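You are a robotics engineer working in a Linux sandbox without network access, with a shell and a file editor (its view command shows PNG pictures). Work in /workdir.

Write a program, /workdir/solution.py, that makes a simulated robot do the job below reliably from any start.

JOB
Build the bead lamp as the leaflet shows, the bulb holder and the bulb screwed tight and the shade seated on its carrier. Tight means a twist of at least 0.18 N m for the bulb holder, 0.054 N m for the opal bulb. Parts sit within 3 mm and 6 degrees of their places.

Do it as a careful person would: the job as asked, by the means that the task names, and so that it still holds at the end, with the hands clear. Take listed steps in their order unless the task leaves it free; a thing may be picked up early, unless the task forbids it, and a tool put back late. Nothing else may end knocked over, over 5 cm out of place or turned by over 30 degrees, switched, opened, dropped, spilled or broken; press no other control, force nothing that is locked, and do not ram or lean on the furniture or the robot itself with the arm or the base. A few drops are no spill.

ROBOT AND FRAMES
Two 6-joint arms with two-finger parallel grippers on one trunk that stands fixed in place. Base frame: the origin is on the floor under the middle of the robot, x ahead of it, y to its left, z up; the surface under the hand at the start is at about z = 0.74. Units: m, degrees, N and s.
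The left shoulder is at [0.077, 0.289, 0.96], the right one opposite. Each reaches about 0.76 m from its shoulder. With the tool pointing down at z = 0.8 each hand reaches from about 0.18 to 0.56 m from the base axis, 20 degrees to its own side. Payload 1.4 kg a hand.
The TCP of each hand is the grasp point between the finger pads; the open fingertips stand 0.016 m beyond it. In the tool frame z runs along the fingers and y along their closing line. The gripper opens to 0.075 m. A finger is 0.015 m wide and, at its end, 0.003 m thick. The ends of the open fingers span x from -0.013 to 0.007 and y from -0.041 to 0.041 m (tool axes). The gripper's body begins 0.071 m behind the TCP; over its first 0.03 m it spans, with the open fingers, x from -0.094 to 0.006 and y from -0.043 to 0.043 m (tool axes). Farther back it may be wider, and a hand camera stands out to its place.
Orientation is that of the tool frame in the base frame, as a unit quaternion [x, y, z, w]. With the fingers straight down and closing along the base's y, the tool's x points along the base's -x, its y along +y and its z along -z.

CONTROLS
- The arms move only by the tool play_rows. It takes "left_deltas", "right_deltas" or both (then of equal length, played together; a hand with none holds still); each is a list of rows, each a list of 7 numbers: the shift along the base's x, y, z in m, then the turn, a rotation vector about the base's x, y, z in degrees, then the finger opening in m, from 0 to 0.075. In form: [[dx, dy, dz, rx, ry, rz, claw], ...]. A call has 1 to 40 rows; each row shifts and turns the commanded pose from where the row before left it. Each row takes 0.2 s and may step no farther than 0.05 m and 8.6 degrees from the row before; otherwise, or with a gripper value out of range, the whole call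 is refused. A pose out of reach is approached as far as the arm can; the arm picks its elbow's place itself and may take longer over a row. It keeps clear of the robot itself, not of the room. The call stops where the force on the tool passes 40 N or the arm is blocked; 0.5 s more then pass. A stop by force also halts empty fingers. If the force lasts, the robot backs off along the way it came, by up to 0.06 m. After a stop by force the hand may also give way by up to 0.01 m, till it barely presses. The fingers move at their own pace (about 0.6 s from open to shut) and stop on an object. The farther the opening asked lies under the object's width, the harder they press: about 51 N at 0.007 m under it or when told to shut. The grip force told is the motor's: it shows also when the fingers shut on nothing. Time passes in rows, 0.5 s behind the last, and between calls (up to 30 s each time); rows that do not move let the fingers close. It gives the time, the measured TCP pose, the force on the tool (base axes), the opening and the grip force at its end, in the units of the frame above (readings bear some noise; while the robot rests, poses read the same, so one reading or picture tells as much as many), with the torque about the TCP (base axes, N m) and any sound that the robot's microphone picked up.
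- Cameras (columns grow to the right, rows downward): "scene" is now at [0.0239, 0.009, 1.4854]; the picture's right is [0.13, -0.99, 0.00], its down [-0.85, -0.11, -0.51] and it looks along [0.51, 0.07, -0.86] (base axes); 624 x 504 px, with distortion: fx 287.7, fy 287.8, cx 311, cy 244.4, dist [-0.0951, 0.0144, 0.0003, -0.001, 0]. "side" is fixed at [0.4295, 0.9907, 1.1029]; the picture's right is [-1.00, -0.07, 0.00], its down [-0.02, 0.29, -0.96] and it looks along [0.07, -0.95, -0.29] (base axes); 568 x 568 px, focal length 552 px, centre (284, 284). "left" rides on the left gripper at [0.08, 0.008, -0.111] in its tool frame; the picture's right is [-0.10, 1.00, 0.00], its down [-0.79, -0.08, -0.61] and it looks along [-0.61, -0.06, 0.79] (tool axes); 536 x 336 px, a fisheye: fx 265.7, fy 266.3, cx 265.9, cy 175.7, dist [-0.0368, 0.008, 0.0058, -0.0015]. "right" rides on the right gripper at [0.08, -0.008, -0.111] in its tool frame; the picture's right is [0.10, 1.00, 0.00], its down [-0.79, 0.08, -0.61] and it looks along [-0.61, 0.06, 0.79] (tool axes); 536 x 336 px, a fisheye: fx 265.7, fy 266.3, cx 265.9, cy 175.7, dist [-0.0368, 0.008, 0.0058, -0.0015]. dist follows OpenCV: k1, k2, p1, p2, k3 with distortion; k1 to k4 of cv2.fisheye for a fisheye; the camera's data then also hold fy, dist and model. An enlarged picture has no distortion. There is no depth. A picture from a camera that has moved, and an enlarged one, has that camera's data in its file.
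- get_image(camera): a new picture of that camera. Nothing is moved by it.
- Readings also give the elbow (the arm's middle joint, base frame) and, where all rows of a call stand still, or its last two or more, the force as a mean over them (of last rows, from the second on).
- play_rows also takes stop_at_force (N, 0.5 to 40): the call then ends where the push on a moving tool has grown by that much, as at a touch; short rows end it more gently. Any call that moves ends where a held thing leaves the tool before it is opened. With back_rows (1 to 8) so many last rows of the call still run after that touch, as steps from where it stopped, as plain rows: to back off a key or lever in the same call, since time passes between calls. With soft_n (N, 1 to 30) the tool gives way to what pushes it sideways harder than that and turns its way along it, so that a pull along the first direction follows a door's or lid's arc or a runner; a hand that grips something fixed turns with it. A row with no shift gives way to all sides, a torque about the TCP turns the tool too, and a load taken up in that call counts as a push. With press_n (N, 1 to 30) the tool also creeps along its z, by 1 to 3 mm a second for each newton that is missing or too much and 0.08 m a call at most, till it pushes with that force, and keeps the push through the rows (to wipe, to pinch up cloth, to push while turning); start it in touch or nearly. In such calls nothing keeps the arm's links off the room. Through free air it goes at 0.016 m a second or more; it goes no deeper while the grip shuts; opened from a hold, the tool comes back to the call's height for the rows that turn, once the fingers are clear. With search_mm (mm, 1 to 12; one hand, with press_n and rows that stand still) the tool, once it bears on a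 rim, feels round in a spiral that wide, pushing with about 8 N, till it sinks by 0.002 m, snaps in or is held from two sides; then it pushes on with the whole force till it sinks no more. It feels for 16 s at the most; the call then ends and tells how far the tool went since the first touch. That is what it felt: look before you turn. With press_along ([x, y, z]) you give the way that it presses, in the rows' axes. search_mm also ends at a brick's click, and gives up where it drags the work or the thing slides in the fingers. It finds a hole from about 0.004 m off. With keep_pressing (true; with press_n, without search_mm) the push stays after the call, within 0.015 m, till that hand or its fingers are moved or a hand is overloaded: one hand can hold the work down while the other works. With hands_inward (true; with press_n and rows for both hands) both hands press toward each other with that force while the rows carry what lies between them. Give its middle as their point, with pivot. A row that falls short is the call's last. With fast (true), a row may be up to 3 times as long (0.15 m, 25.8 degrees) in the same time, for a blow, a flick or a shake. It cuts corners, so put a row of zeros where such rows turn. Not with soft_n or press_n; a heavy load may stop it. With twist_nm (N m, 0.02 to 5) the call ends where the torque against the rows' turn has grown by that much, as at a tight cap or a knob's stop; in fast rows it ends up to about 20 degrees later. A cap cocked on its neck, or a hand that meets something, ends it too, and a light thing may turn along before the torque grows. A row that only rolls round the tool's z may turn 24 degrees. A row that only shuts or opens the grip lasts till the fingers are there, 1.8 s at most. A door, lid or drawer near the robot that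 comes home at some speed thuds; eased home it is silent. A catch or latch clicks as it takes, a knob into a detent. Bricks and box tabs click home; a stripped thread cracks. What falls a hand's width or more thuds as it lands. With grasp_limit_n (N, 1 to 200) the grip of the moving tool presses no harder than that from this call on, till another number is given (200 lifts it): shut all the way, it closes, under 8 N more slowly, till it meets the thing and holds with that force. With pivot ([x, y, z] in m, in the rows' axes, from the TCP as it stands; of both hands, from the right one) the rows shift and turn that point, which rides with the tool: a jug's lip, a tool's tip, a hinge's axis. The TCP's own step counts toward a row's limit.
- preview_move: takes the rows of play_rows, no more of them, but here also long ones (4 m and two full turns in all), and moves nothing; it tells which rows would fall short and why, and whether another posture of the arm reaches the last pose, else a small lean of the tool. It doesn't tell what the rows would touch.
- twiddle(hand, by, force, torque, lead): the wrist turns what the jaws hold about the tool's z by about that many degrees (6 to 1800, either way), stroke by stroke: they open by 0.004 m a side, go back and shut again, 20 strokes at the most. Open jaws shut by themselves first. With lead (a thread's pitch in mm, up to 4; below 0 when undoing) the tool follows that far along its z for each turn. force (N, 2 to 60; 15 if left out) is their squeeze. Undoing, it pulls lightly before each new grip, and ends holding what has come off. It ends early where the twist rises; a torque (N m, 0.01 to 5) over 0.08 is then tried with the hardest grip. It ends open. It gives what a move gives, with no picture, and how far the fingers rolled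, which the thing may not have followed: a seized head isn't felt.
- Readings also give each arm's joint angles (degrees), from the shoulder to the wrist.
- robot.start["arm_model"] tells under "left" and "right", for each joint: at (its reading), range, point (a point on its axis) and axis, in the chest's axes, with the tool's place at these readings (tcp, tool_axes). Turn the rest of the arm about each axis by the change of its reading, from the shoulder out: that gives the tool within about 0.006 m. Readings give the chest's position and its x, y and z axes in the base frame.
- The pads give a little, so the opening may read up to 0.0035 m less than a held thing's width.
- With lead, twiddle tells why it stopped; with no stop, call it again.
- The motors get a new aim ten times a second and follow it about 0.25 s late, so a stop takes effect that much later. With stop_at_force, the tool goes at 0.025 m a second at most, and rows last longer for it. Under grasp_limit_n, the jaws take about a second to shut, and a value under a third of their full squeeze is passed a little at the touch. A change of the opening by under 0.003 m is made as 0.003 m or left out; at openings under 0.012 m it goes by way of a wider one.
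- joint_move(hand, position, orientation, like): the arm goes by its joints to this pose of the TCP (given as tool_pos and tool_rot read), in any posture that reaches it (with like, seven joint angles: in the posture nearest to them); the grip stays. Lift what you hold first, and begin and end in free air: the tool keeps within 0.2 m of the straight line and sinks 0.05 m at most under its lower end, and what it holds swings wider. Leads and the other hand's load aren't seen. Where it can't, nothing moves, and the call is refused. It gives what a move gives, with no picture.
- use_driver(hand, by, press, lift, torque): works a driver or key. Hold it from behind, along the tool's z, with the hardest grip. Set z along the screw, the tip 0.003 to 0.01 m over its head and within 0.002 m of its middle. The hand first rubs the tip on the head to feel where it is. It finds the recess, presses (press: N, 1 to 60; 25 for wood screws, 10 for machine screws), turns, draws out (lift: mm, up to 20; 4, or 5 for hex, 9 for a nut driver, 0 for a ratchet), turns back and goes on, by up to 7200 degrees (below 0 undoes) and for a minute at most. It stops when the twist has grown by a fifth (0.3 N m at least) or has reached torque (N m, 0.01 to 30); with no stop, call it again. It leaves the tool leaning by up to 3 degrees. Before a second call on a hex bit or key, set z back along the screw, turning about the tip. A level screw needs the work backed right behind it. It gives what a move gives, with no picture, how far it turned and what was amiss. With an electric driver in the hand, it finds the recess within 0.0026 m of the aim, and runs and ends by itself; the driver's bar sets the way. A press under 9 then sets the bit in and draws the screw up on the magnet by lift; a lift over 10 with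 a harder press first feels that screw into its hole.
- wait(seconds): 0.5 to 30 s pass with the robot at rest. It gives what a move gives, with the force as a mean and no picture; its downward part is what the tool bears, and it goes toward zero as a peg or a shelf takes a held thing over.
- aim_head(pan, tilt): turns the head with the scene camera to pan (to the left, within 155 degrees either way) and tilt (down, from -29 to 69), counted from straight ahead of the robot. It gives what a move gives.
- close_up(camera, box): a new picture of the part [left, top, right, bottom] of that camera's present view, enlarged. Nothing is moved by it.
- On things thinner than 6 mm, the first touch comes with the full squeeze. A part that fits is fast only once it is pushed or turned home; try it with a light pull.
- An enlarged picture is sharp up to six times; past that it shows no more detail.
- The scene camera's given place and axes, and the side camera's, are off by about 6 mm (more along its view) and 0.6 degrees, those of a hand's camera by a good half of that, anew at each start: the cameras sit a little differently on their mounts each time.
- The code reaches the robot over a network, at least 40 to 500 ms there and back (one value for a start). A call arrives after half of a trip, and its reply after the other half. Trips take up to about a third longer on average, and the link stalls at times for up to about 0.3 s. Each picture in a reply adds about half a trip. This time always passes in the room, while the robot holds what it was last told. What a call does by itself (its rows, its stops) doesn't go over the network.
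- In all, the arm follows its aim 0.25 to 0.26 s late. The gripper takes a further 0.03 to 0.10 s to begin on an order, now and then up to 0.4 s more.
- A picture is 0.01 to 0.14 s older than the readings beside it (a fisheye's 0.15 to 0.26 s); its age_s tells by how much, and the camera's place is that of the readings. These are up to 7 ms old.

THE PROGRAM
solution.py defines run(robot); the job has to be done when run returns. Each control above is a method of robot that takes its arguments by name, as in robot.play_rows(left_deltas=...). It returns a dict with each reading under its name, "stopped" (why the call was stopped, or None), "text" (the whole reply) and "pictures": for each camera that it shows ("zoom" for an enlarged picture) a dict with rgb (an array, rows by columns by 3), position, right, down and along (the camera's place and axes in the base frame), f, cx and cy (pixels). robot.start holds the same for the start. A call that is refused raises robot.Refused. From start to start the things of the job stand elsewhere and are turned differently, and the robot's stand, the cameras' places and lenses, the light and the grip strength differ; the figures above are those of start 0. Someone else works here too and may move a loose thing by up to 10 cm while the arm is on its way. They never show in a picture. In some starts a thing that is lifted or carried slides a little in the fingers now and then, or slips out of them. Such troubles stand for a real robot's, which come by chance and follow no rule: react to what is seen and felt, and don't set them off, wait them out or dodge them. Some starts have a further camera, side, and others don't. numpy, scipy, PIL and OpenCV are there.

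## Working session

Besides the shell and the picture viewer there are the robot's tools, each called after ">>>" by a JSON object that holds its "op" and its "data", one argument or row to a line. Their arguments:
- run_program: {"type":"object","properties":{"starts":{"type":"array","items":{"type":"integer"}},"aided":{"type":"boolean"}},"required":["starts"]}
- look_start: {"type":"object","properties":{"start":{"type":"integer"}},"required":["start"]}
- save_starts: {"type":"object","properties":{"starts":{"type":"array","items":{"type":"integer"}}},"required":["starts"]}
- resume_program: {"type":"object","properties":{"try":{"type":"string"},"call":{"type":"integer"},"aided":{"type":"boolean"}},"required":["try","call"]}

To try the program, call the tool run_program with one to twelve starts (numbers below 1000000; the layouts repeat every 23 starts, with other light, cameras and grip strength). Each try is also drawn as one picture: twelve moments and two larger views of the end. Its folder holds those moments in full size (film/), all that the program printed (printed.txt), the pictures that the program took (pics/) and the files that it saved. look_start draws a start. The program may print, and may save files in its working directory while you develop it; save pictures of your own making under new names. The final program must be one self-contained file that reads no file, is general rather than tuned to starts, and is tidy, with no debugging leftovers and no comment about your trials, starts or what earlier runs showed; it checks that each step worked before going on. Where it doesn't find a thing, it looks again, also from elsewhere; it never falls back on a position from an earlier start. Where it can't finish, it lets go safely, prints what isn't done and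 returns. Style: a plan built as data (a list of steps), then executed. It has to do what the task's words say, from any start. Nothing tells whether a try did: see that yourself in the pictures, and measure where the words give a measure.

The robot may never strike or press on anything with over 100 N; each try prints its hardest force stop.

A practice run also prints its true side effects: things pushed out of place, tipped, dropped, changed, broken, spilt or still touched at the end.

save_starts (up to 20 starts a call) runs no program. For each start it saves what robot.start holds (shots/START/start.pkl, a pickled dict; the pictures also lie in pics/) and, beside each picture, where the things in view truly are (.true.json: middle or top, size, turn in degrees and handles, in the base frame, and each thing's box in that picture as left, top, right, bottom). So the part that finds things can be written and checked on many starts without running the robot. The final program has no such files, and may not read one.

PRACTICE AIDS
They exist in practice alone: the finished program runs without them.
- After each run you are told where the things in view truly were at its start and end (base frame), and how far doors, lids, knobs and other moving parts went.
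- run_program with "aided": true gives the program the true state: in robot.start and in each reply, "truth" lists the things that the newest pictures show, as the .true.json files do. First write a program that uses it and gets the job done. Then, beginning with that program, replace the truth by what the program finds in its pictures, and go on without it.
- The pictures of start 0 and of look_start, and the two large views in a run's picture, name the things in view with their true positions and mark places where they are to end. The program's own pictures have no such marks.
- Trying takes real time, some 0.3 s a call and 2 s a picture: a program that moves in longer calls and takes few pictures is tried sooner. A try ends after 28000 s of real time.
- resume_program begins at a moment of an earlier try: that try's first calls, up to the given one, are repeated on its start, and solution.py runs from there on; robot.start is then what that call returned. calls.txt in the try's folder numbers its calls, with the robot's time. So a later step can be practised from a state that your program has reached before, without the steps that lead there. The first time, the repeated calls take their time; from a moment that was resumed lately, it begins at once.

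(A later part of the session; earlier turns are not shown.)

```bash
cd /workdir && cat src/d_fit.py src/e_arm.py
```

```text
from c_shapes import *


def outline(view, thing, others=(), spacing=5.0, most=90):
    """Visible edge points of a thing: world points, pixels, outward normals, colour names."""
    M = inv(view.T) @ thing.T
    eye = inv(M)[:3, 3]
    found = []
    for piece in thing.pieces:
        if piece.colour is None or piece.facing is not None and piece.facing @ unit(eye - piece.middle) < 0.2:
            continue
        Pc = apply(M, piece.points)
        if Pc[:, 2].min() < 0.012:
            continue
        ring = cv2.convexHull((1000 * Pc[:, :2] / Pc[:, 2:]).astype(np.float32), returnPoints=False)[:, 0]
        ring = np.r_[ring, ring[0]]
        uv = view.pixels(Pc[ring])
        length = np.r_[0, np.cumsum(np.linalg.norm(np.diff(uv, axis=0), axis=1) + 1e-9)]
        count = int(np.clip(length[-1] / spacing, 8, most))
        s = (np.arange(count) + 0.37) * length[-1] / count
        P, before, after = (np.stack([np.interp(s + d, length, piece.points[ring, k], period=length[-1])
                                      for k in range(3)], 1) for d in (0, -1.5, 1.5))
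        tangent = view.pixels(apply(M, after)) - view.pixels(apply(M, before))
        normal = tangent[:, ::-1] * [1, -1] / (np.linalg.norm(tangent, axis=1, keepdims=True) + 1e-9)
        keep = view.inside(view.pixels(apply(M, P)), 4)
        for other in thing.pieces:
            if other is not piece and other.facing is None:
                mark = piece.facing is not None
                keep &= ~other.hides(eye, P + 0.002 * piece.facing if mark else P, -0.0001 if mark else 0.0004)
        found.append((P[keep], normal[keep], np.full(keep.sum(), piece.colour, object)))
    if not found:
        return np.zeros((0, 3)), np.zeros((0, 2)), np.zeros((0, 2)), np.zeros(0, object)
    P, normal, colour = (np.concatenate(part) for part in zip(*found))
    P = apply(thing.T, P)
    keep = np.ones(len(P), bool)
    rays = P - view.T[:3, 3]
    rays /= np.linalg.norm(rays, axis=1, keepdims=True)
    for other in others:
        if other is thing:
            continue
        back = inv(other.T)
        for piece in other.pieces:
            if piece.facing is None:
                towards = apply(other.T, piece.middle) - view.T[:3, 3]
                near = keep & (towards @ towards - (rays @ towards) ** 2 < (piece.radius + 0.004) ** 2)
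                if near.any():
                    margin = 0.0015 if piece.colour in ("robot", None) else 0.0005
                    keep[near] = ~piece.hides(apply(back, view.T[:3, 3]), apply(back, P[near]), margin)
    return P[keep], view.project(P[keep]), normal[keep], colour[keep]


def sample(image, uv):
    uv = uv.astype(np.float32)
    flat = uv.reshape(len(uv), -1, 2)
    out = cv2.remap(image, flat[..., 0], flat[..., 1], cv2.INTER_LINEAR, borderMode=cv2.BORDER_REPLICATE)
    return out.reshape(uv.shape[:-1] + image.shape[2:])


def snap(view, uv, normal, colour, reach, inset):
    """For each edge point: the offset (px) of the likeliest edge along its normal, and its quality.

    The thing's own colour is looked for inset pixels inside the edge."""
    half = int(reach) + inset + 4
    s = np.arange(-half, half + 1.0)
    tangent = normal[:, ::-1] * [1, -1]
    line = uv[:, None] + s[None, :, None] * normal[:, None]
    colours = np.mean([sample(view.image, line + k * tangent[:, None]) for k in (-2, -1, 0, 1, 2)], 0)
    slope = ndimage.gaussian_filter1d(colours, 1.0, axis=1, order=1)
    edge = np.linalg.norm(slope / colours.mean(1, keepdims=True) @ TONES, axis=2)
    within = view.tones(np.roll(ndimage.uniform_filter1d(colours, 3, axis=1), inset, axis=1))
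    quality = edge / (edge + EDGE)
    for name in set(colour):
        quality[colour == name] *= likeness(within[colour == name], name)
    peak = (edge >= np.roll(edge, 1, 1)) & (edge > np.roll(edge, -1, 1)) & (np.abs(s) <= reach + 0.5)
    best = np.argmax(peak * quality * np.exp(-0.5 * (s / reach) ** 2), 1).clip(1, 2 * half - 1)
    rows = np.arange(len(uv))
    a, b, c = (edge[rows, best + k] for k in (-1, 0, 1))
    offset = s[best] + np.clip(0.5 * (a - c) / np.minimum(a - 2 * b + c, -1e-9), -0.5, 0.5)
    return offset, (peak * quality)[rows, best]


def slide(view, uv, normal, colour, reach):
    """The shift (px) of a whole outline that fits the picture best, and its score."""
    k = max(1.0, reach / 18)
    small = cv2.resize(view.image, None, fx=1 / k, fy=1 / k, interpolation=cv2.INTER_AREA)
    tones = view.tones(cv2.GaussianBlur(small, (0, 0), 0.9))
    gx, gy = (cv2.Sobel(tones, -1, i, 1 - i, scale=0.125) for i in (1, 0))
    n = int(reach / k) + 1
    like = {name: likeness(tones, name).astype(np.float32) for name in set(colour)}
    size = (2 * n + 1, 2 * n + 1)
    total = np.zeros(size)
    step = max(1, len(uv) // 120)
    for p, d, name in zip(((uv + 0.5) / k - 0.5)[::step], normal[::step], colour[::step]):
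        ex, ey = (cv2.getRectSubPix(g, size, tuple(p)) for g in (gx, gy))
        across, along = (np.linalg.norm(ex * a + ey * b, axis=2) for a, b in (d, (-d[1], d[0])))
        edge = np.maximum(across - along, 0)
        total += edge / (edge + EDGE) * cv2.getRectSubPix(like[name], size, tuple(p - 2 * d))
    total /= len(uv[::step])
    gy, gx = np.mgrid[-n:n + 1, -n:n + 1]
    i = np.argmax(total * (1 - 0.15 * (gx * gx + gy * gy) / n ** 2))
    return np.array([gx.flat[i], gy.flat[i]]) * k, total.flat[i]


class Free:
    """Views and things that may shift and turn together about a point, with this covariance."""

    def __init__(self, members, point, cov):
        self.members, self.point, self.cov = members, np.array(point, float), cov
        self.basis = np.linalg.cholesky(cov + 1e-14 * np.eye(6))
        self.x = np.zeros(6)

    def move(self, dx):
        self.x += dx
        step = self.basis @ dx
        for member in self.members:
            member.T = shifted(turned(member.T, rot(step[3:]), self.point), step[:3])
        self.point = self.point + step[:3]


def spread(shift, turn, axes=np.eye(3)):
    """The covariance of a pose that is unsure by so many m and degrees along the axes."""
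    basis = np.kron(np.eye(2), axes) * np.r_[np.broadcast_to(shift, 3), np.radians(np.broadcast_to(turn, 3))]
    return basis @ basis.T


def edge_rows(view, thing, frees, P, normal):
    """How the edge points move along their normals (px) with each freedom."""
    uv = view.project(P)
    g = np.stack([((view.project(P + 1e-5 * e) - uv) * normal).sum(1) for e in np.eye(3)], 1) / 1e-5
    rows = []
    for free in frees:
        sign = any(m is thing for m in free.members) - any(m is view for m in free.members)
        rows.append(sign * np.c_[g, np.cross(P - free.point, g)] @ free.basis)
    return np.hstack(rows), np.linalg.norm(g, axis=1)


def fit(pairs, frees, others=(), search=0.0, reaches=(0.004, 0.002, 0.001, 0.0006)):
    """Move the freedoms till each (view, thing) pair's outline lies on the picture's edges.

    With search (m), each outline is first slid to its best place that near. Gives for
    each pair the share of its outline that was met, and the number of its points."""
    for reach in ([search] if search else []) + list(reaches):
        sliding = search and reach == search
        J, r, w, scale, spans = [], [], [], [], []
        for view, thing in pairs:
            P, uv, normal, colour = outline(view, thing, others)
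            spans.append(len(P) if len(P) >= 8 else 0)
            if not spans[-1]:
                continue
            rows, gain = edge_rows(view, thing, frees, P, normal)
            gain = np.median(gain)
            if sliding:
                shift, score = slide(view, uv, normal, colour, reach * gain)
                offset, quality = normal @ shift, np.full(len(P), score)
                width = max(2.0, 0.15 * reach * gain)
            else:
                pixels = float(np.clip(reach * gain, 2.5, 40))
                offset, quality = snap(view, uv, normal, colour, pixels, max(3, int(0.0017 * gain)))
                width = pixels / 3
            noise = math.hypot(0.35, 0.00012 * gain) * max(1.0, math.sqrt(len(P) / 25))
            J.append(rows)
            r.append(offset)
            w.append(np.c_[quality, np.full(len(P), noise ** -2)])
            scale.append(np.full(len(P), width))
        if not J:
            return [(0.0, 0)] * len(pairs)
        J, r, w, scale = np.vstack(J), np.concatenate(r), np.vstack(w), np.concatenate(scale)
        x = np.concatenate([free.x for free in frees])
        dx = np.zeros(len(x))
        for widen in (8, 4, 2, 1, 1, 0.7) if sliding else (2, 1, 1, 0.7):
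            weight = w[:, 0] ** 2 * w[:, 1] / (1 + ((r - J @ dx) / (scale * widen)) ** 2) ** 2
            H = (J.T * weight) @ J + np.eye(len(x))
            dx = np.linalg.solve(H, (J.T * weight) @ r - x)
        cov = np.linalg.inv(H)
        for i, free in enumerate(frees):
            free.move(dx[6 * i:6 * i + 6])
            free.cov = free.basis @ cov[6 * i:6 * i + 6, 6 * i:6 * i + 6] @ free.basis.T
    met = (w[:, 0] > 0.3) & (np.abs(r - J @ dx) < np.maximum(1.2 * scale, 1.0))
    return [(float(part.mean()) if len(part) else 0.0, len(part)) for part in np.split(met, np.cumsum(spans)[:-1])]
from d_fit import *

UPPER_ARM, FOREARM, WRIST = np.array([0, 0, 0.264]), np.array([0.245, 0, 0.06]), np.array([0.074, 0, 0])
TOOL = np.array([0.044, 0, 0.1663])
TOOL_AXES = np.array([[0, 0, 1], [0, 1, 0], [-1, 0, 0.0]])
LOWEST, HIGHEST = np.radians([[-110, -60, -66, -85, -76, -114], [110, 112, 76, 85, 76, 114]])
FRICTION = np.radians([0.22, 0.58, 0.38, 0.33, 0.42, 0.42])
STIFFNESS = np.array([80, 80, 80, 9, 10, 10.0])
OPEN = 0.075


def chain(q):
    """Tool poses for joint angles q, with a point on and the direction of each joint's axis.

    All is counted from the point of the first axis that lies level with the shoulder."""
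    R1 = about(UP, q[..., 0])
    R2, R3, R4 = (R1 @ about(Y, q[..., 1:k].sum(-1)) for k in (2, 3, 4))
    R5 = R4 @ about(UP, q[..., 4])
    R = R5 @ about(X, q[..., 5]) @ TOOL_AXES
    shoulder = 0.02 * R1[..., 0]
    elbow = shoulder + R2 @ UPPER_ARM
    cuff = elbow + R3 @ FOREARM
    wrist = cuff + R4 @ WRIST
    points = np.stack([0 * wrist, shoulder, elbow, cuff, wrist, wrist], -2)
    axes = np.stack([R1[..., 2], R1[..., 1], R1[..., 1], R1[..., 1], R4[..., 2], R5[..., 0]], -2)
    return pose(R, wrist + R @ TOOL), points, axes


def joints(T):
    """The joint angles of tool poses; those out of reach come with a straight elbow."""
    wrist = T[..., :3, 3] - T[..., :3, :3] @ TOOL
    q1 = np.arctan2(wrist[..., 1], wrist[..., 0])
    Q = about(UP, -q1) @ T[..., :3, :3] @ TOOL_AXES.T
    pitch = np.arctan2(-Q[..., 2, 0], Q[..., 0, 0])
    out = np.hypot(wrist[..., 0], wrist[..., 1]) - 0.02 - WRIST[0] * np.cos(pitch)
    up = wrist[..., 2] + WRIST[0] * np.sin(pitch)
    a, b = UPPER_ARM[2], np.linalg.norm(FOREARM)
    bend = np.arccos(np.clip((out * out + up * up - a * a - b * b) / (2 * a * b), -1, 1))
    q2 = np.arctan2(out, up) - np.arctan2(b * np.sin(bend), a + b * np.cos(bend))
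    q3 = bend - math.atan2(FOREARM[0], FOREARM[2])
    return np.stack([q1, q2, q3, pitch - q2 - q3, np.arcsin(np.clip(Q[..., 1, 0], -1, 1)),
                     np.arctan2(-Q[..., 1, 2], Q[..., 1, 1])], -1)


def levers(q):
    """The lever (m) of the hand's weight about each joint."""
    T, points, axes = chain(q)
    middle = T[..., :3, 3] + T[..., :3, :3] @ [-0.03, 0, -0.085]
    return (np.cross(middle[..., None, :] - points, -UP) * axes).sum(-1)


class Calibration:
    """A Kalman filter for how an arm truly stands against what its motors read.

    Its rows: the base's and the tool's misplacement, and for each joint an offset,
    a sag under weight, a backlash, and a rest that holds only near the last look."""

    SPREAD = np.array([[0.007, 0.007, 0.007, 0.015, 0.02, 0.015],
                       [0.0015, 0.0015, 0.0015, 0.007, 0.007, 0.007],
                       np.radians([1.5, 1.5, 1.5, 1.8, 1.8, 3.0]),
                       np.radians([0.0, 2.0, 2.0, 3.0, 3.0, 3.0]),
                       np.radians([0.1, 0.05, 0.05, 0.06, 0.08, 0.1]),
                       np.radians([0.1, 0.1, 0.12, 0.18, 0.18, 0.2])])

    def __init__(self, origin):
        self.origin = origin
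        self.x = np.zeros((6, 6))
        self.x[4, 0] = -math.radians(0.2)
        self.P = np.diag(self.SPREAD.ravel() ** 2)

    @property
    def base(self):
        return self.origin @ pose(rot(self.x[0, 3:]), self.x[0, :3])

    @property
    def tool(self):
        return pose(rot(self.x[1, 3:]), self.x[1, :3])

    def errors(self, q, sense):
        """How far the links stand from the motors, which last turned in this sense."""
        return self.x[2] + self.x[3] * levers(q) + self.x[4] * sense + self.x[5]

    def angles(self, motors, sense):
        return motors + self.errors(motors + self.errors(motors, sense), sense)

    def forward(self, q):
        return self.base @ chain(q)[0] @ self.tool

    def inverse(self, T):
        return joints(inv(self.base) @ T @ inv(self.tool))

    def rates(self, q, sense):
        """How the tool shifts and turns with each of the filter's values."""
        T, points, axes = chain(q)
        turns = np.r_[np.cross(axes, T[:3, 3] - points).T, axes.T]
        base = np.eye(6)
        base[:3, 3:] = np.cross(np.eye(3), T[:3, 3]).T
        H = np.hstack([base, np.kron(np.eye(2), T[:3, :3]), turns, turns * levers(q), turns * sense, turns])
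        return np.kron(np.eye(2), self.base[:3, :3]) @ H

    def age(self, travel):
        """Let the local rest fade as the joints travel so many radians."""
        keep = np.ones((6, 6))
        keep[5] = math.exp(-travel / 0.5 - 0.03)
        self.x *= keep
        keep = keep.ravel()
        self.P = self.P * np.outer(keep, keep) + np.diag((1 - keep ** 2) * self.SPREAD.ravel() ** 2)

    def doubt(self, motors, sense):
        H = self.rates(self.angles(motors, sense), sense)
        return H @ self.P @ H.T

    def learn(self, motors, sense, T, cov):
        """Take in that the tool was seen at T, with this remaining covariance."""
        H = self.rates(self.angles(motors, sense), sense)
        S = H @ self.P @ H.T
        K = self.P @ H.T @ np.linalg.inv(S)
        for _ in range(3):
            self.x += (K @ gap(self.forward(self.angles(motors, sense)), T)).reshape(6, 6)
        self.P = self.P - K @ (S - cov) @ K.T


def finger_pieces(opening):
    """The gripper in tool axes: sections (z, x from, x to, thickness) in mm."""
    sections = [(16.9, -5.8, 3.1, 0.1), (13, -12.2, 6.7, 0.2), (-28, -39.3, 8.4, 10),
                (-52, -56.5, 8.4, 20.2), (-71, -70, 8.4, 26)]
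    pieces = [Piece(np.array([[x, y, z] for x in (-94, 8) for y in (-45, 45) for z in (-71, -101)]) / 1000, None)]
    for side in (1, -1):
        for part, colour in ((sections[:3], "robot"), (sections[2:4], "robot"), (sections[3:], None)):
            points = [[x, side * (500 * opening + 0.9 + y), z] for z, low, high, thick in part
                      for x, y in ((low, 0), (high, 0), (high, thick), (low, 2.5))]
            pieces.append(Piece(np.array(points) / 1000, colour))
    return pieces


class Arm:
    """One arm: where it truly is, what it holds, and its moves."""

    def __init__(self, robot, side):
        start = robot.start
        self.robot, self.side = robot, side
        chest = pose(Rotation.from_matrix(np.array(start["chest axes"]).T).as_matrix(), start["chest position"])
        points = start["arm_model"][side]["point"]
        self.origin = chest @ pose(p=[points[0][0], points[0][1], points[1][2]])
        self.model = Calibration(self.origin)
        self.read(start)
        self.command, self.sense, self.bias = self.motors.copy(), np.zeros(6), np.zeros(6)
        self.claw, self.push = OPEN, np.zeros(6)
        self.mount = inv(self.reading) @ View(start["pictures"][side]).T
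        self.held, self.grip = None, None
        self.tone = None

    def read(self, reply):
        self.reading = pose(Rotation.from_quat(reply[self.side + "_tool_rot"]).as_matrix(),
                            reply[self.side + "_tool_pos"])
        self.motors = joints(inv(self.origin) @ self.reading)
        self.opening = reply[self.side + "_opening"]

    @property
    def q(self):
        return self.model.angles(self.motors, self.sense)

    @property
    def T(self):
        return self.model.forward(self.q)

    def solve(self, T):
        """Joint angles for tool poses, and the room (radians) that they leave to the joints' ends."""
        q = self.model.inverse(T)
        motors = q - self.model.x[2]
        return q, np.minimum(motors - LOWEST, HIGHEST - motors).min(-1)

    def carry(self):
        if self.held is not None:
            self.held.T = self.T @ self.grip

    def play(self, commands, rest=0, **options):
        """Send the motors through these angles, then stand for rest rows. Gives why it stopped."""
        commands = np.vstack([self.command] + list(commands))
        commands = np.vstack([commands] + [commands[-1]] * rest)
        T, rows = self.origin @ chain(commands)[0], []
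        for A, B in zip(T, T[1:]):
            step = gap(A, B) * [1, 1, 1, 180 / np.pi, 180 / np.pi, 180 / np.pi]
            parts = int(max(np.linalg.norm(step[:3]) / 0.049, np.linalg.norm(step[3:]) / 8.5)) + 1
            rows += [np.r_[step / parts, self.claw].round(6)] * parts
        before, stopped = self.motors, None
        for part in np.array_split(rows, math.ceil(len(rows) / 40)):
            reply = self.robot.play_rows(**{self.side + "_deltas": part.tolist()}, **options)
            self.read(reply)
            stopped = reply["stopped"]
            if stopped:
                break
        self.command = self.motors if stopped else commands[-1]
        self.model.age(np.abs(self.motors - before).max())
        self.carry()
        return stopped

    def jacobian(self, q, point=None):
        """How a point of the tool (the TCP if none) shifts and the tool turns with each joint."""
        T, points, axes = chain(q)
        point = T[:3, 3] if point is None else apply(inv(self.model.base), point)
        return np.kron(np.eye(2), self.model.base[:3, :3]) @ np.r_[np.cross(axes, point - points).T, axes.T]

    def follow(self, path, pace=1.0, push=None, free=True, rest=1, **options):
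        """Move along a path of true joint angles, leading the motors by their friction and backlash.

        push is the force and torque that the tool comes to exert on the way. In free
        air the motors' lag at the end is noted, to be allowed for in the next move."""
        path = np.vstack([self.q, path])
        T = chain(path)[0]
        rows = np.max([np.linalg.norm(np.diff(T[:, :3, 3], axis=0), axis=1) / 0.036,
                       np.linalg.norm(rotvec(T[1:, :3, :3] @ np.swapaxes(T[:-1, :3, :3], 1, 2)), axis=1) / 0.1,
                       np.abs(np.diff(path, axis=0)).max(1) / 0.11], 0) / pace
        rows = np.r_[0, np.cumsum(rows + 1e-9)]
        old, new = self.push, self.push if push is None else np.r_[push, np.zeros(6 - len(push))]
        count = int(max(rows[-1], np.linalg.norm(new - old) / 1.5))
        steps = np.ones(count + 1) if count < 2 else np.r_[0.5, np.ones(count), 0.5]
        times = np.cumsum(steps) / steps.sum()
        lag = self.command - self.motors - self.bias - old @ self.jacobian(path[0]) / STIFFNESS
        resting = (np.abs(lag) < 1.6 * FRICTION) & (old == new).all()
        aim, commands = path[0], []
        for time in times:
            q = np.array([np.interp(time * rows[-1], rows, path[:, j]) for j in range(6)])
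            moves = (q - aim) * self.sense > np.where(resting, 0.0005, 0)
            moves |= np.abs(q - aim) > 0.0022
            resting &= ~moves
            self.sense, aim = np.where(moves, np.sign(q - aim), self.sense), np.where(moves, q, aim)
            lead = FRICTION * self.sense + (old + time * (new - old)) @ self.jacobian(q) / STIFFNESS
            commands.append(np.where(resting, self.command, aim - self.model.errors(aim, self.sense) + self.bias + lead))
        self.push = new
        stopped = self.play(commands, rest, **options)
        if free and not stopped:
            error = self.command - self.motors - lead - self.bias
            self.bias += np.where(resting, 0, error - np.clip(error / 2, -0.0025, 0.0025))
        return stopped

    def move(self, T, pace=0.5, **options):
        """Move the tool straight to a pose."""
        q, spare = self.solve(line(self.T, T, 12)[1:])
        if spare.min() < -0.045:
            raise Trouble("a place is out of the %s arm's reach" % self.side)
        return self.follow(q, pace, **options)

    def settle(self, T, within=0.0007, point=None):
        """Bring a point of the tool over its place at pose T. Each joint that moves adds
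        an error of its own, so as few as will do are moved."""
        weights = np.array([1, 1, 0.3, 0.04, 0.04, 0.015])
        point = pose(p=np.zeros(3) if point is None else apply(inv(self.T), point))
        for _ in range(5):
            q, now = self.q, self.T @ point
            miss = weights * gap(now, T @ point)
            if np.linalg.norm(miss) < within:
                break
            if np.linalg.norm(miss) > 0.005:
                self.move(T, 0.4)
                continue
            J = weights[:, None] * self.jacobian(q, now[:3, 3])
            best, step = 0.8 * miss @ miss, None
            for used in itertools.product((0, 1), repeat=6):
                noise = (J * used * 0.3 * (FRICTION + 0.003)) ** 2
                dq = np.linalg.solve((J * used).T @ (J * used) + 1e-5 * np.eye(6), (J * used).T @ miss)
                expected = ((miss - J @ dq) ** 2).sum() + noise.sum()
                if expected < best:
                    best, step = expected, dq
            if step is None:
                break
            self.follow([q + step], 0.3)

    def set_claw(self, opening, force=None):
        self.claw = float(np.clip(opening, 0, OPEN))
        return self.play([], 1, **({"grasp_limit_n": force} if force else {}))
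```

```bash
cd /workdir && cat src/f_room.py src/g_look.py src/h_scene.py src/i_grasp.py
```

```text
from e_arm import *

READY = np.radians([0, -15, -15, 80, 0, 0])
PARKED = {"left": np.radians([55, -15, 22, 80, 0, 0]), "right": np.radians([-40, -15, 22, 80, 0, 0])}


def hand_balls(opening):
    """Balls (x, y, z, radius) in tool axes that cover a hand with the room it should keep."""
    finger = [(-5, 1, 15.5, 2.5), (2.5, 1, 15.5, 2.5), (-11.5, 1.5, 12, 2.5), (5.5, 1.5, 12, 2.5), (-3, 2, 4, 3),
              (-19, 2.5, 0, 4), (5, 3, -2, 4.5), (-28, 3, -14, 5), (-11, 4, -14, 6), (3, 5, -17, 7), (-38, 3, -28, 6),
              (-19, 6, -32, 8), (1, 8, -34, 9), (-50, 4, -46, 8), (-26, 9, -50, 11), (0, 13, -52, 12),
              (-60, 6, -63, 9), (-32, 13, -64, 12), (-2, 17, -66, 13)]
    balls = [(x, side * (500 * opening + y), z, r) for x, y, z, r in finger for side in (1, -1)]
    balls += [(x, y, -82, 16) for x in np.linspace(-83, -4, 5) for y in np.linspace(-34, 34, 4)]
    balls += [(x, y, -72, 5) for x in (-93, 5) for y in (-42, -14, 14, 42)]
    balls += [(-44, y, -105, 40) for y in (-25, 25)] + [(-44, 0, -135, 45), (-44, 0, -170, 52)]
    balls += [(x, 0, -122, 19) for x in (10, 35, 60)] + [(89, y, -122, 24) for y in (-9, 9)]
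    return np.array(balls) / 1000


def arm_balls(arm, q, opening):
    """Centres and radii of the balls that cover an arm in each of these postures."""
    T, points, _ = chain(q)
    hand = hand_balls(opening)
    links = [points[:, i] + t * (points[:, i + 1] - points[:, i])
             for i, t in ((1, 0.7), (2, 0), (2, 0.25), (2, 0.5), (2, 0.75), (3, 0), (3, 0.5))]
    centres = np.concatenate([apply(T @ arm.model.tool, hand[:, :3]), np.stack(links, 1)], 1)
    return apply(arm.model.base, centres), np.r_[hand[:, 3], [0.055] * len(links)]


class Room:
    """What stands where, and the arms' ways through it."""

    def __init__(self, robot):
        self.robot = robot
        self.arms = [Arm(robot, side) for side in ("right", "left")]
        self.things, self.lamp = {}, []
        self.fixtures = [Thing("platform", [prism([(-200, 600), (165, 600), (165, 895), (-200, 895)], -420, 420, None)])]
        self.front = 0.3
        self.random = np.random.default_rng(0)

    def other(self, arm):
        return self.arms[arm is self.arms[0]]

    def standing(self):
        """The things that no hand holds."""
        return [t for t in self.things.values() if all(t is not arm.held for arm in self.arms)]

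    def clearance(self, arm, q, opening, load=None, things=None, floor=0.0):
        """The free room (m) round an arm in each posture. A load is a thing with its pose in tool axes.

        The table counts as that much farther off as floor says."""
        centres, radii = arm_balls(arm, q, opening)
        if load is not None:
            thing, grip = load
            centres = np.concatenate([centres, apply(arm.model.forward(q) @ grip, thing.dots)], 1)
            radii = np.r_[radii, np.zeros(len(thing.dots))]
        points = centres.reshape(-1, 3)
        free = np.minimum(points[:, 2] - TABLE + floor, 0.72 - np.abs(points[:, 1] - 0.07))
        low, high = points.min(0) - 0.1, points.max(0) + 0.1
        for thing in (self.standing() if things is None else things) + self.fixtures:
            if (thing.centre + thing.radius > low).all() and (thing.centre - thing.radius < high).all():
                free = np.minimum(free, thing.distance(points, 0.1))
        return (free.reshape(len(q), -1) - radii).min(1)

    def apart(self, arm, q):
        """How far an arm in each posture stays from the other arm."""
        other = self.other(arm)
        mine, a = arm_balls(arm, q, arm.opening)
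        theirs, b = arm_balls(other, other.q[None], other.opening)
        mine, a, theirs, b = mine[:, a > 0.011], a[a > 0.011], theirs[0, b > 0.011], b[b > 0.011]
        return (np.linalg.norm(mine[:, :, None] - theirs, axis=3) - a[:, None] - b).min((1, 2))

    def raised(self, arm, q, rise):
        T = arm.model.forward(q)
        out = (T[:3, 3] - arm.origin[:3, 3]) * [1, 1, 0]
        pull = np.clip(np.linalg.norm(out) - 0.38, -rise / 3, rise / 2)
        return np.clip(arm.solve(shifted(T, rise * UP - pull * unit(out)))[0], LOWEST + 0.06, HIGHEST - 0.06)

    def ways(self, arm, start, goal):
        """Lists of postures by way of which an arm might go, the simplest first."""
        yield [start, goal]
        for rise in (0.05, 0.1, 0.16, 0.24):
            a, b = self.raised(arm, start, rise), self.raised(arm, goal, rise)
            yield [start, self.raised(arm, (start + goal) / 2, rise), goal]
            yield [start, a, goal]
            yield [start, b, goal]
            yield [start, a, b, goal]
        a, b = (np.r_[q[0], READY[1:4], q[4:]] for q in (start, goal))
        yield [start, a, b, goal]
        for _ in range(60):
            via = [self.raised(arm, q, self.random.uniform(0, 0.25)) + self.random.normal(0, 0.2, 6) for q in (start, goal)]
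            yield [start, *np.clip(via, LOWEST + 0.06, HIGHEST - 0.06), goal]

    def route(self, arm, goal, upright=False):
        """A clear path of postures from where an arm is to the goal."""
        load = None if arm.held is None else (arm.held, arm.grip)
        best, best_score = None, -1.0
        for way in self.ways(arm, arm.q, goal):
            path = np.vstack([np.linspace(a, b, int(np.abs(b - a).max() / 0.05) + 2) for a, b in zip(way, way[1:])])
            T = arm.model.forward(path)
            free = np.minimum(self.clearance(arm, path, arm.opening, load), self.apart(arm, path) - 0.02)
            ends = [min(0.7 * free[k], free[k] - 0.003) + 0.2 * np.linalg.norm(T[:, :3, 3] - T[k, :3, 3], axis=1)
                    for k in (0, -1)]
            score = (free - np.minimum(np.minimum(*ends), 0.028)).min()
            if upright:
                score = min(score, ((T @ arm.grip)[:, 2, 2].min() - 0.975) / 4)
            if score > best_score and free.min() > min(0.004, free[0] - 0.003, free[-1] - 0.003):
                best, best_score = path, score
            if best_score >= 0:
                break
        if best is None:
            raise Trouble("the %s arm has no clear way" % arm.side)
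        return best

    def travel(self, arm, goal, pace=1.0, upright=False):
        """Take an arm to a posture, round whatever is in its way."""
        stopped = arm.follow(self.route(arm, goal, upright), pace)
        if stopped:
            raise Trouble("the %s arm was stopped on its way: %s" % (arm.side, stopped))

    def park(self, arm):
        if np.abs(arm.q - PARKED[arm.side]).max() > 0.15:
            self.travel(arm, PARKED[arm.side])
from f_room import *


def table_tone(view, room, hiding):
    """The table's own tones in a picture, or None where too little of it shows."""
    x, y = np.meshgrid(np.arange(room.front + 0.02, 0.85, 0.015), np.arange(-0.47, 0.66, 0.015))
    P = np.c_[x.ravel(), y.ravel(), np.full(x.size, TABLE)]
    P = P[view.inside(view.project(P), 8) & (apply(inv(view.T), P)[:, 2] > 0.04)]
    for thing in hiding:
        for piece in thing.pieces:
            if piece.facing is None and len(P):
                P = P[~piece.hides(apply(inv(thing.T), view.T[:3, 3]), apply(inv(thing.T), P), 0.006)]
    if len(P) < 25:
        return None
    tones = np.log(sample(view.image, view.project(P))) @ TONES
    return np.median(tones[tones[:, 0] > np.percentile(tones[:, 0], 75) - 0.45], 0).astype(np.float32)


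def zoom_of(robot, view, box):
    """A new, enlarged picture of a part of a view."""
    zoom = View(robot.close_up(camera=view.name, box=[int(v) for v in box])["pictures"]["zoom"], view.name)
    zoom.T = view.T.copy()
    u, v = np.meshgrid(np.linspace(8, zoom.width - 8, 30), np.linspace(8, zoom.height - 8, 30))
    here = np.c_[u.ravel(), v.ravel()]
    there = view.pixels(np.c_[(here - zoom.centre) / zoom.focal, np.ones(len(here))])
    both = view.inside(there, 2)
    change = np.log(sample(zoom.image, here[both]) / sample(view.image, there[both])) @ TONES
    zoom.table = (view.table + np.median(change, 0)).astype(np.float32)
    return zoom


def enlarge(robot, view, points):
    """An enlarged picture of that part of a view which shows the points, or None if it shows none."""
    uv = view.project(points)
    size = np.array([view.width, view.height])
    low, high = np.clip(uv.min(0), 0, size), np.clip(uv.max(0), 0, size)
    if (high - low).min() < 2:
        return None
    half = np.minimum(max(0.58 * (high - low).max(), 0.09 * view.width), size / 2)
    middle = np.clip((low + high) / 2, half, size - half)
    return zoom_of(robot, view, np.r_[middle - half, middle + half])


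def resting(members, doubt):
    """The freedom of things on the table whose place is known within doubt (m)."""
    thing = members[0]
    turn = min(12.0, math.degrees(doubt / 0.025)) if len(members) == 1 else 0.3
    if abs(thing.axis[2]) > 0.98:
        return Free(members, thing.T[:3, 3], spread([doubt, doubt, 0.0002], [0.03, 0.03, turn]))
    return Free(members, thing.centre, spread([doubt, doubt, 0.0006], [0.7, 0.7, turn]))


def hand_view(room, arm):
    """A new picture from an arm's camera, and that arm's gripper as a thing."""
    view = View(room.robot.get_image(camera=arm.side)["pictures"][arm.side], arm.side)
    view.T = arm.T @ arm.mount
    hand = Thing("hand", finger_pieces(arm.opening), arm.T)
    tone = table_tone(view, room, list(room.things.values()) + room.fixtures[1:] + [hand])
    view.table = arm.tone = tone if tone is not None else view.table if arm.tone is None else arm.tone
    return view, hand


def find_mount(room, arm):
    """Measure how the camera sits against its own open fingers."""
    view, hand = hand_view(room, arm)
    free = Free([view], view.T[:3, 3], spread(0.002, 0.2))
    share, _ = fit([(view, hand)], [free], search=0.008, reaches=(0.003, 0.002, 0.001))[0]
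    if share > 0.35:
        arm.mount = inv(hand.T) @ view.T
    return share > 0.35


def look(room, arm, doubts=None, close=None, slip=0.0):
    """Look through an arm's camera and correct that arm, what it holds and the things in view.

    doubts tells how unsure (m) the places of named things are, close gives points to be
    enlarged, slip (m) how far the held thing may have moved in the fingers. Gives for each
    thing in view the share of its outline that was seen where it is now taken to be."""
    doubts = doubts or {}
    view, hand = hand_view(room, arm)
    zoom = None if close is None else enlarge(room.robot, view, close)
    views = [view] if zoom is None else [view, zoom]
    everything = list(room.things.values()) + [hand]
    counts = {(v, t): len(outline(v, t, everything)[0]) for v in views for t in room.things.values()}
    pairs = [pair for pair, count in counts.items() if count >= 10]
    prior = arm.model.doubt(arm.motors, arm.sense)
    before = [(member, member.T) for member in views + everything]
    shares = {}
    for _ in range(3):
        for member, T in before:
            member.T = T
        if not pairs:
            return shares
        seen = {thing for _, thing in pairs}
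        carried = [hand] + ([] if arm.held is None else [arm.held])
        frees = [Free(views + carried, hand.T[:3, 3], prior)]
        groups = [[t] for t in room.standing() if t not in room.lamp] + [[t for t in room.lamp if t is not arm.held]]
        for group in groups:
            if seen.intersection(group):
                frees.append(resting(group, doubts.get(group[0].name, 0.001)))
        if arm.held in seen:
            turns = [12, 12, 12] if arm.held.name == "bulb" else [2.5, 10, 2.5]
            cov = spread([1, 0.3, 1] * np.array(slip + 0.0003), np.array(turns) * (slip + 0.0003) / 0.004, hand.T[:3, :3])
            frees.append(Free([arm.held], hand.T[:3, 3], cov))
        unsure = max([math.sqrt(np.trace(prior[:3, :3]) + 0.04 * np.trace(prior[3:, 3:])), slip] + list(doubts.values()))
        search = min(2.5 * unsure, 0.04) if unsure > 0.0028 else 0.0
        reaches = (0.008, 0.004, 0.002, 0.001) if search > 0.02 else (0.004, 0.002, 0.001, 0.0006)
        result = dict(zip(pairs, fit(pairs, frees, everything, search, reaches)))
        for thing in seen:
            met = np.array([value for pair, value in result.items() if pair[1] is thing])
            shares[thing.name] = float(met[:, 0] @ met[:, 1] / max(1, met[:, 1].sum()))
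        kept = [pair for pair in pairs if shares[pair[1].name] > 0.4]
        if len(kept) == len(pairs):
            break
        pairs = kept
    arm.model.learn(arm.motors, arm.sense, hand.T, frees[0].cov)
    if arm.held is not None:
        arm.grip = inv(hand.T) @ arm.held.T
    room.last = views, everything
    return shares
from g_look import *


def scene_view(robot):
    """One sharp picture of the table, put together from enlarged parts of the head camera's view."""
    whole = View(robot.get_image(camera="scene")["pictures"]["scene"])
    region = np.array([[x, y, z] for x in (0.14, 0.84) for y in (-0.6, 0.72) for z in (TABLE, TABLE + 0.13)])
    uv = whole.project(region)
    size = [whole.width, whole.height]
    low, high = np.clip(uv.min(0), 0, size), np.clip(uv.max(0), 0, size)
    counts = np.ceil((high - low) / np.multiply(size, 0.36)).astype(int)
    zooms = []
    for cell in itertools.product(*map(range, counts)):
        box = np.r_[low + (high - low) * cell / counts - 6, low + (high - low) * np.add(cell, 1) / counts + 6]
        zooms.append(zoom_of(robot, whole, np.clip(box, 0, size + size)))
    focal = 850.0
    corners = np.array([(np.array([[0, 0], [z.width, z.height]]) - z.centre) / z.f for z in zooms]) * focal
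    centre = -corners[:, 0].min(0)
    shape = tuple(int(v) for v in corners[:, 1].max(0) + centre)
    total, weight = np.zeros(shape[::-1] + (3,), np.float32), np.full(shape[::-1], 1e-6, np.float32)
    for zoom in zooms:
        k = focal / zoom.f
        M = np.c_[k * np.eye(2), centre - k * zoom.centre]
        ramps = [np.minimum(np.arange(n), np.arange(n)[::-1]).clip(0, 20) for n in (zoom.height, zoom.width)]
        share = cv2.warpAffine(np.outer(*ramps).astype(np.float32), M, shape)
        gain = np.exp(-zoom.table @ np.linalg.inv(TONES)).astype(np.float32)
        total += cv2.warpAffine((zoom.rgb + np.float32(12)) * gain, M, shape) * share[..., None]
        weight += share
    R = whole.T[:3, :3]
    return View(dict(rgb=np.clip(total / weight[..., None] - 12, 0, 255), position=whole.T[:3, 3], right=R[:, 0],
                     down=R[:, 1], along=R[:, 2], f=focal, cx=centre[0] + 0.5, cy=centre[1] + 0.5))
from g_look import *

BEADS = ("blue", "cream", "red", "green")
# Where a part is gripped: height on its axis, how far that lies beyond the TCP, width (m), force (N).
GRIPS = {
    "foot": (0.135, 0.0, 0.0097, 60),
    "blue": (0.019, 0.001, 0.0576, 25),
    "cream": (0.0165, 0.003, 0.0516, 25),
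    "red": (0.0145, 0.005, 0.0456, 25),
    "green": (0.012, 0.0075, 0.0396, 25),
    "carrier": (0.010, 0.010, 0.026, 30),
    "holder": (0.026, 0.008, 0.0262, 30),
    "bulb": (0.0475, 0.003, 0.0448, 12),
    "shade": (0.123, 0.0, 0.051, 20),
}
LEANS = np.radians(np.arange(-135, 136, 3))
SPINS = pose(about(UP, np.radians(np.arange(0, 360, 15))))
BACK = 0.07


def gape(name):
    """How wide the fingers open for a part."""
    return min(OPEN, GRIPS[name][2] + 0.028)


def grasps(name):
    """Tool poses in a part's own axes, one for each lean against its axis."""
    height, depth, _, _ = GRIPS[name]
    return pose(about(Y, -LEANS) @ np.diag([-1.0, 1, -1]), height * UP) @ pose(p=[0.001, 0, -depth])


def backed(T, by):
    return T @ pose(p=-by * UP)


def upright(T):
    return abs(T[2, 2]) > 0.9


def alike(name, T):
    """The poses in which a part looks as at T, and in which it can be gripped along its y."""
    if upright(T):
        return T @ (SPINS[3::6] if name == "carrier" else SPINS)
    y = unit(np.cross(UP, T[:3, 2]))
    return pose(np.c_[np.cross(y, T[:3, 2]), y, T[:3, 2]], T[:3, 3]) @ SPINS[::12]


def effort(room, arm, stages, opening, things, checked):
    """How awkward it is for an arm to pass through each series of tool poses; infinite if it cannot.

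    stages has the series along its first axis; the first few (checked) must be clear of the things."""
    shape = stages.shape[1:-2]
    stages = stages.reshape(len(stages), -1, 4, 4)
    q, spare = arm.solve(stages)
    spare = spare.min(0)
    cost = np.full(len(spare), np.inf)
    near = np.linalg.norm(stages[0, :, :2, 3] - arm.origin[:2, 3], axis=1)
    able = np.flatnonzero((spare > 0) & (near > 0.17) & (stages[0, :, 2, 2] < 0.1) & (np.ptp(q, axis=0).max(1) < 1.0))
    if len(able):
        low = arm_balls(arm, q[0, able], opening)
        able = able[(low[0][..., 2] - low[1]).min(1) > TABLE]
    if len(able):
        free = np.min([room.clearance(arm, q[k, able], opening, things=things, floor=0.012) for k in range(checked)], 0)
        wrist = q[0, able, 4:] ** 2 @ [0.3, 0.15]
        cost[able] = np.where(free > 0.001, wrist + 0.04 / (spare[able] + 0.04) + 60 * np.maximum(0.012 - free, 0)
                              + 10 * np.maximum(0.03 - free, 0), np.inf)
    return cost.reshape(shape)


def table_effort(room, arm, thing, poses, grips):
    """For each grip and each pose of a part on the table: the effort of taking or leaving it there."""
    T = poses[None] @ grips[:, None]
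    stages = np.array([T, backed(T, BACK / 2), backed(T, BACK), shifted(T, 0.03 * UP)])
    things = [t for t in room.standing() if t is not thing] + [Thing(thing.name, thing.pieces, poses[0])]
    return effort(room, arm, stages, gape(thing.name), things, 3) + 0.6 * (1 + T[..., 2, 2])
```

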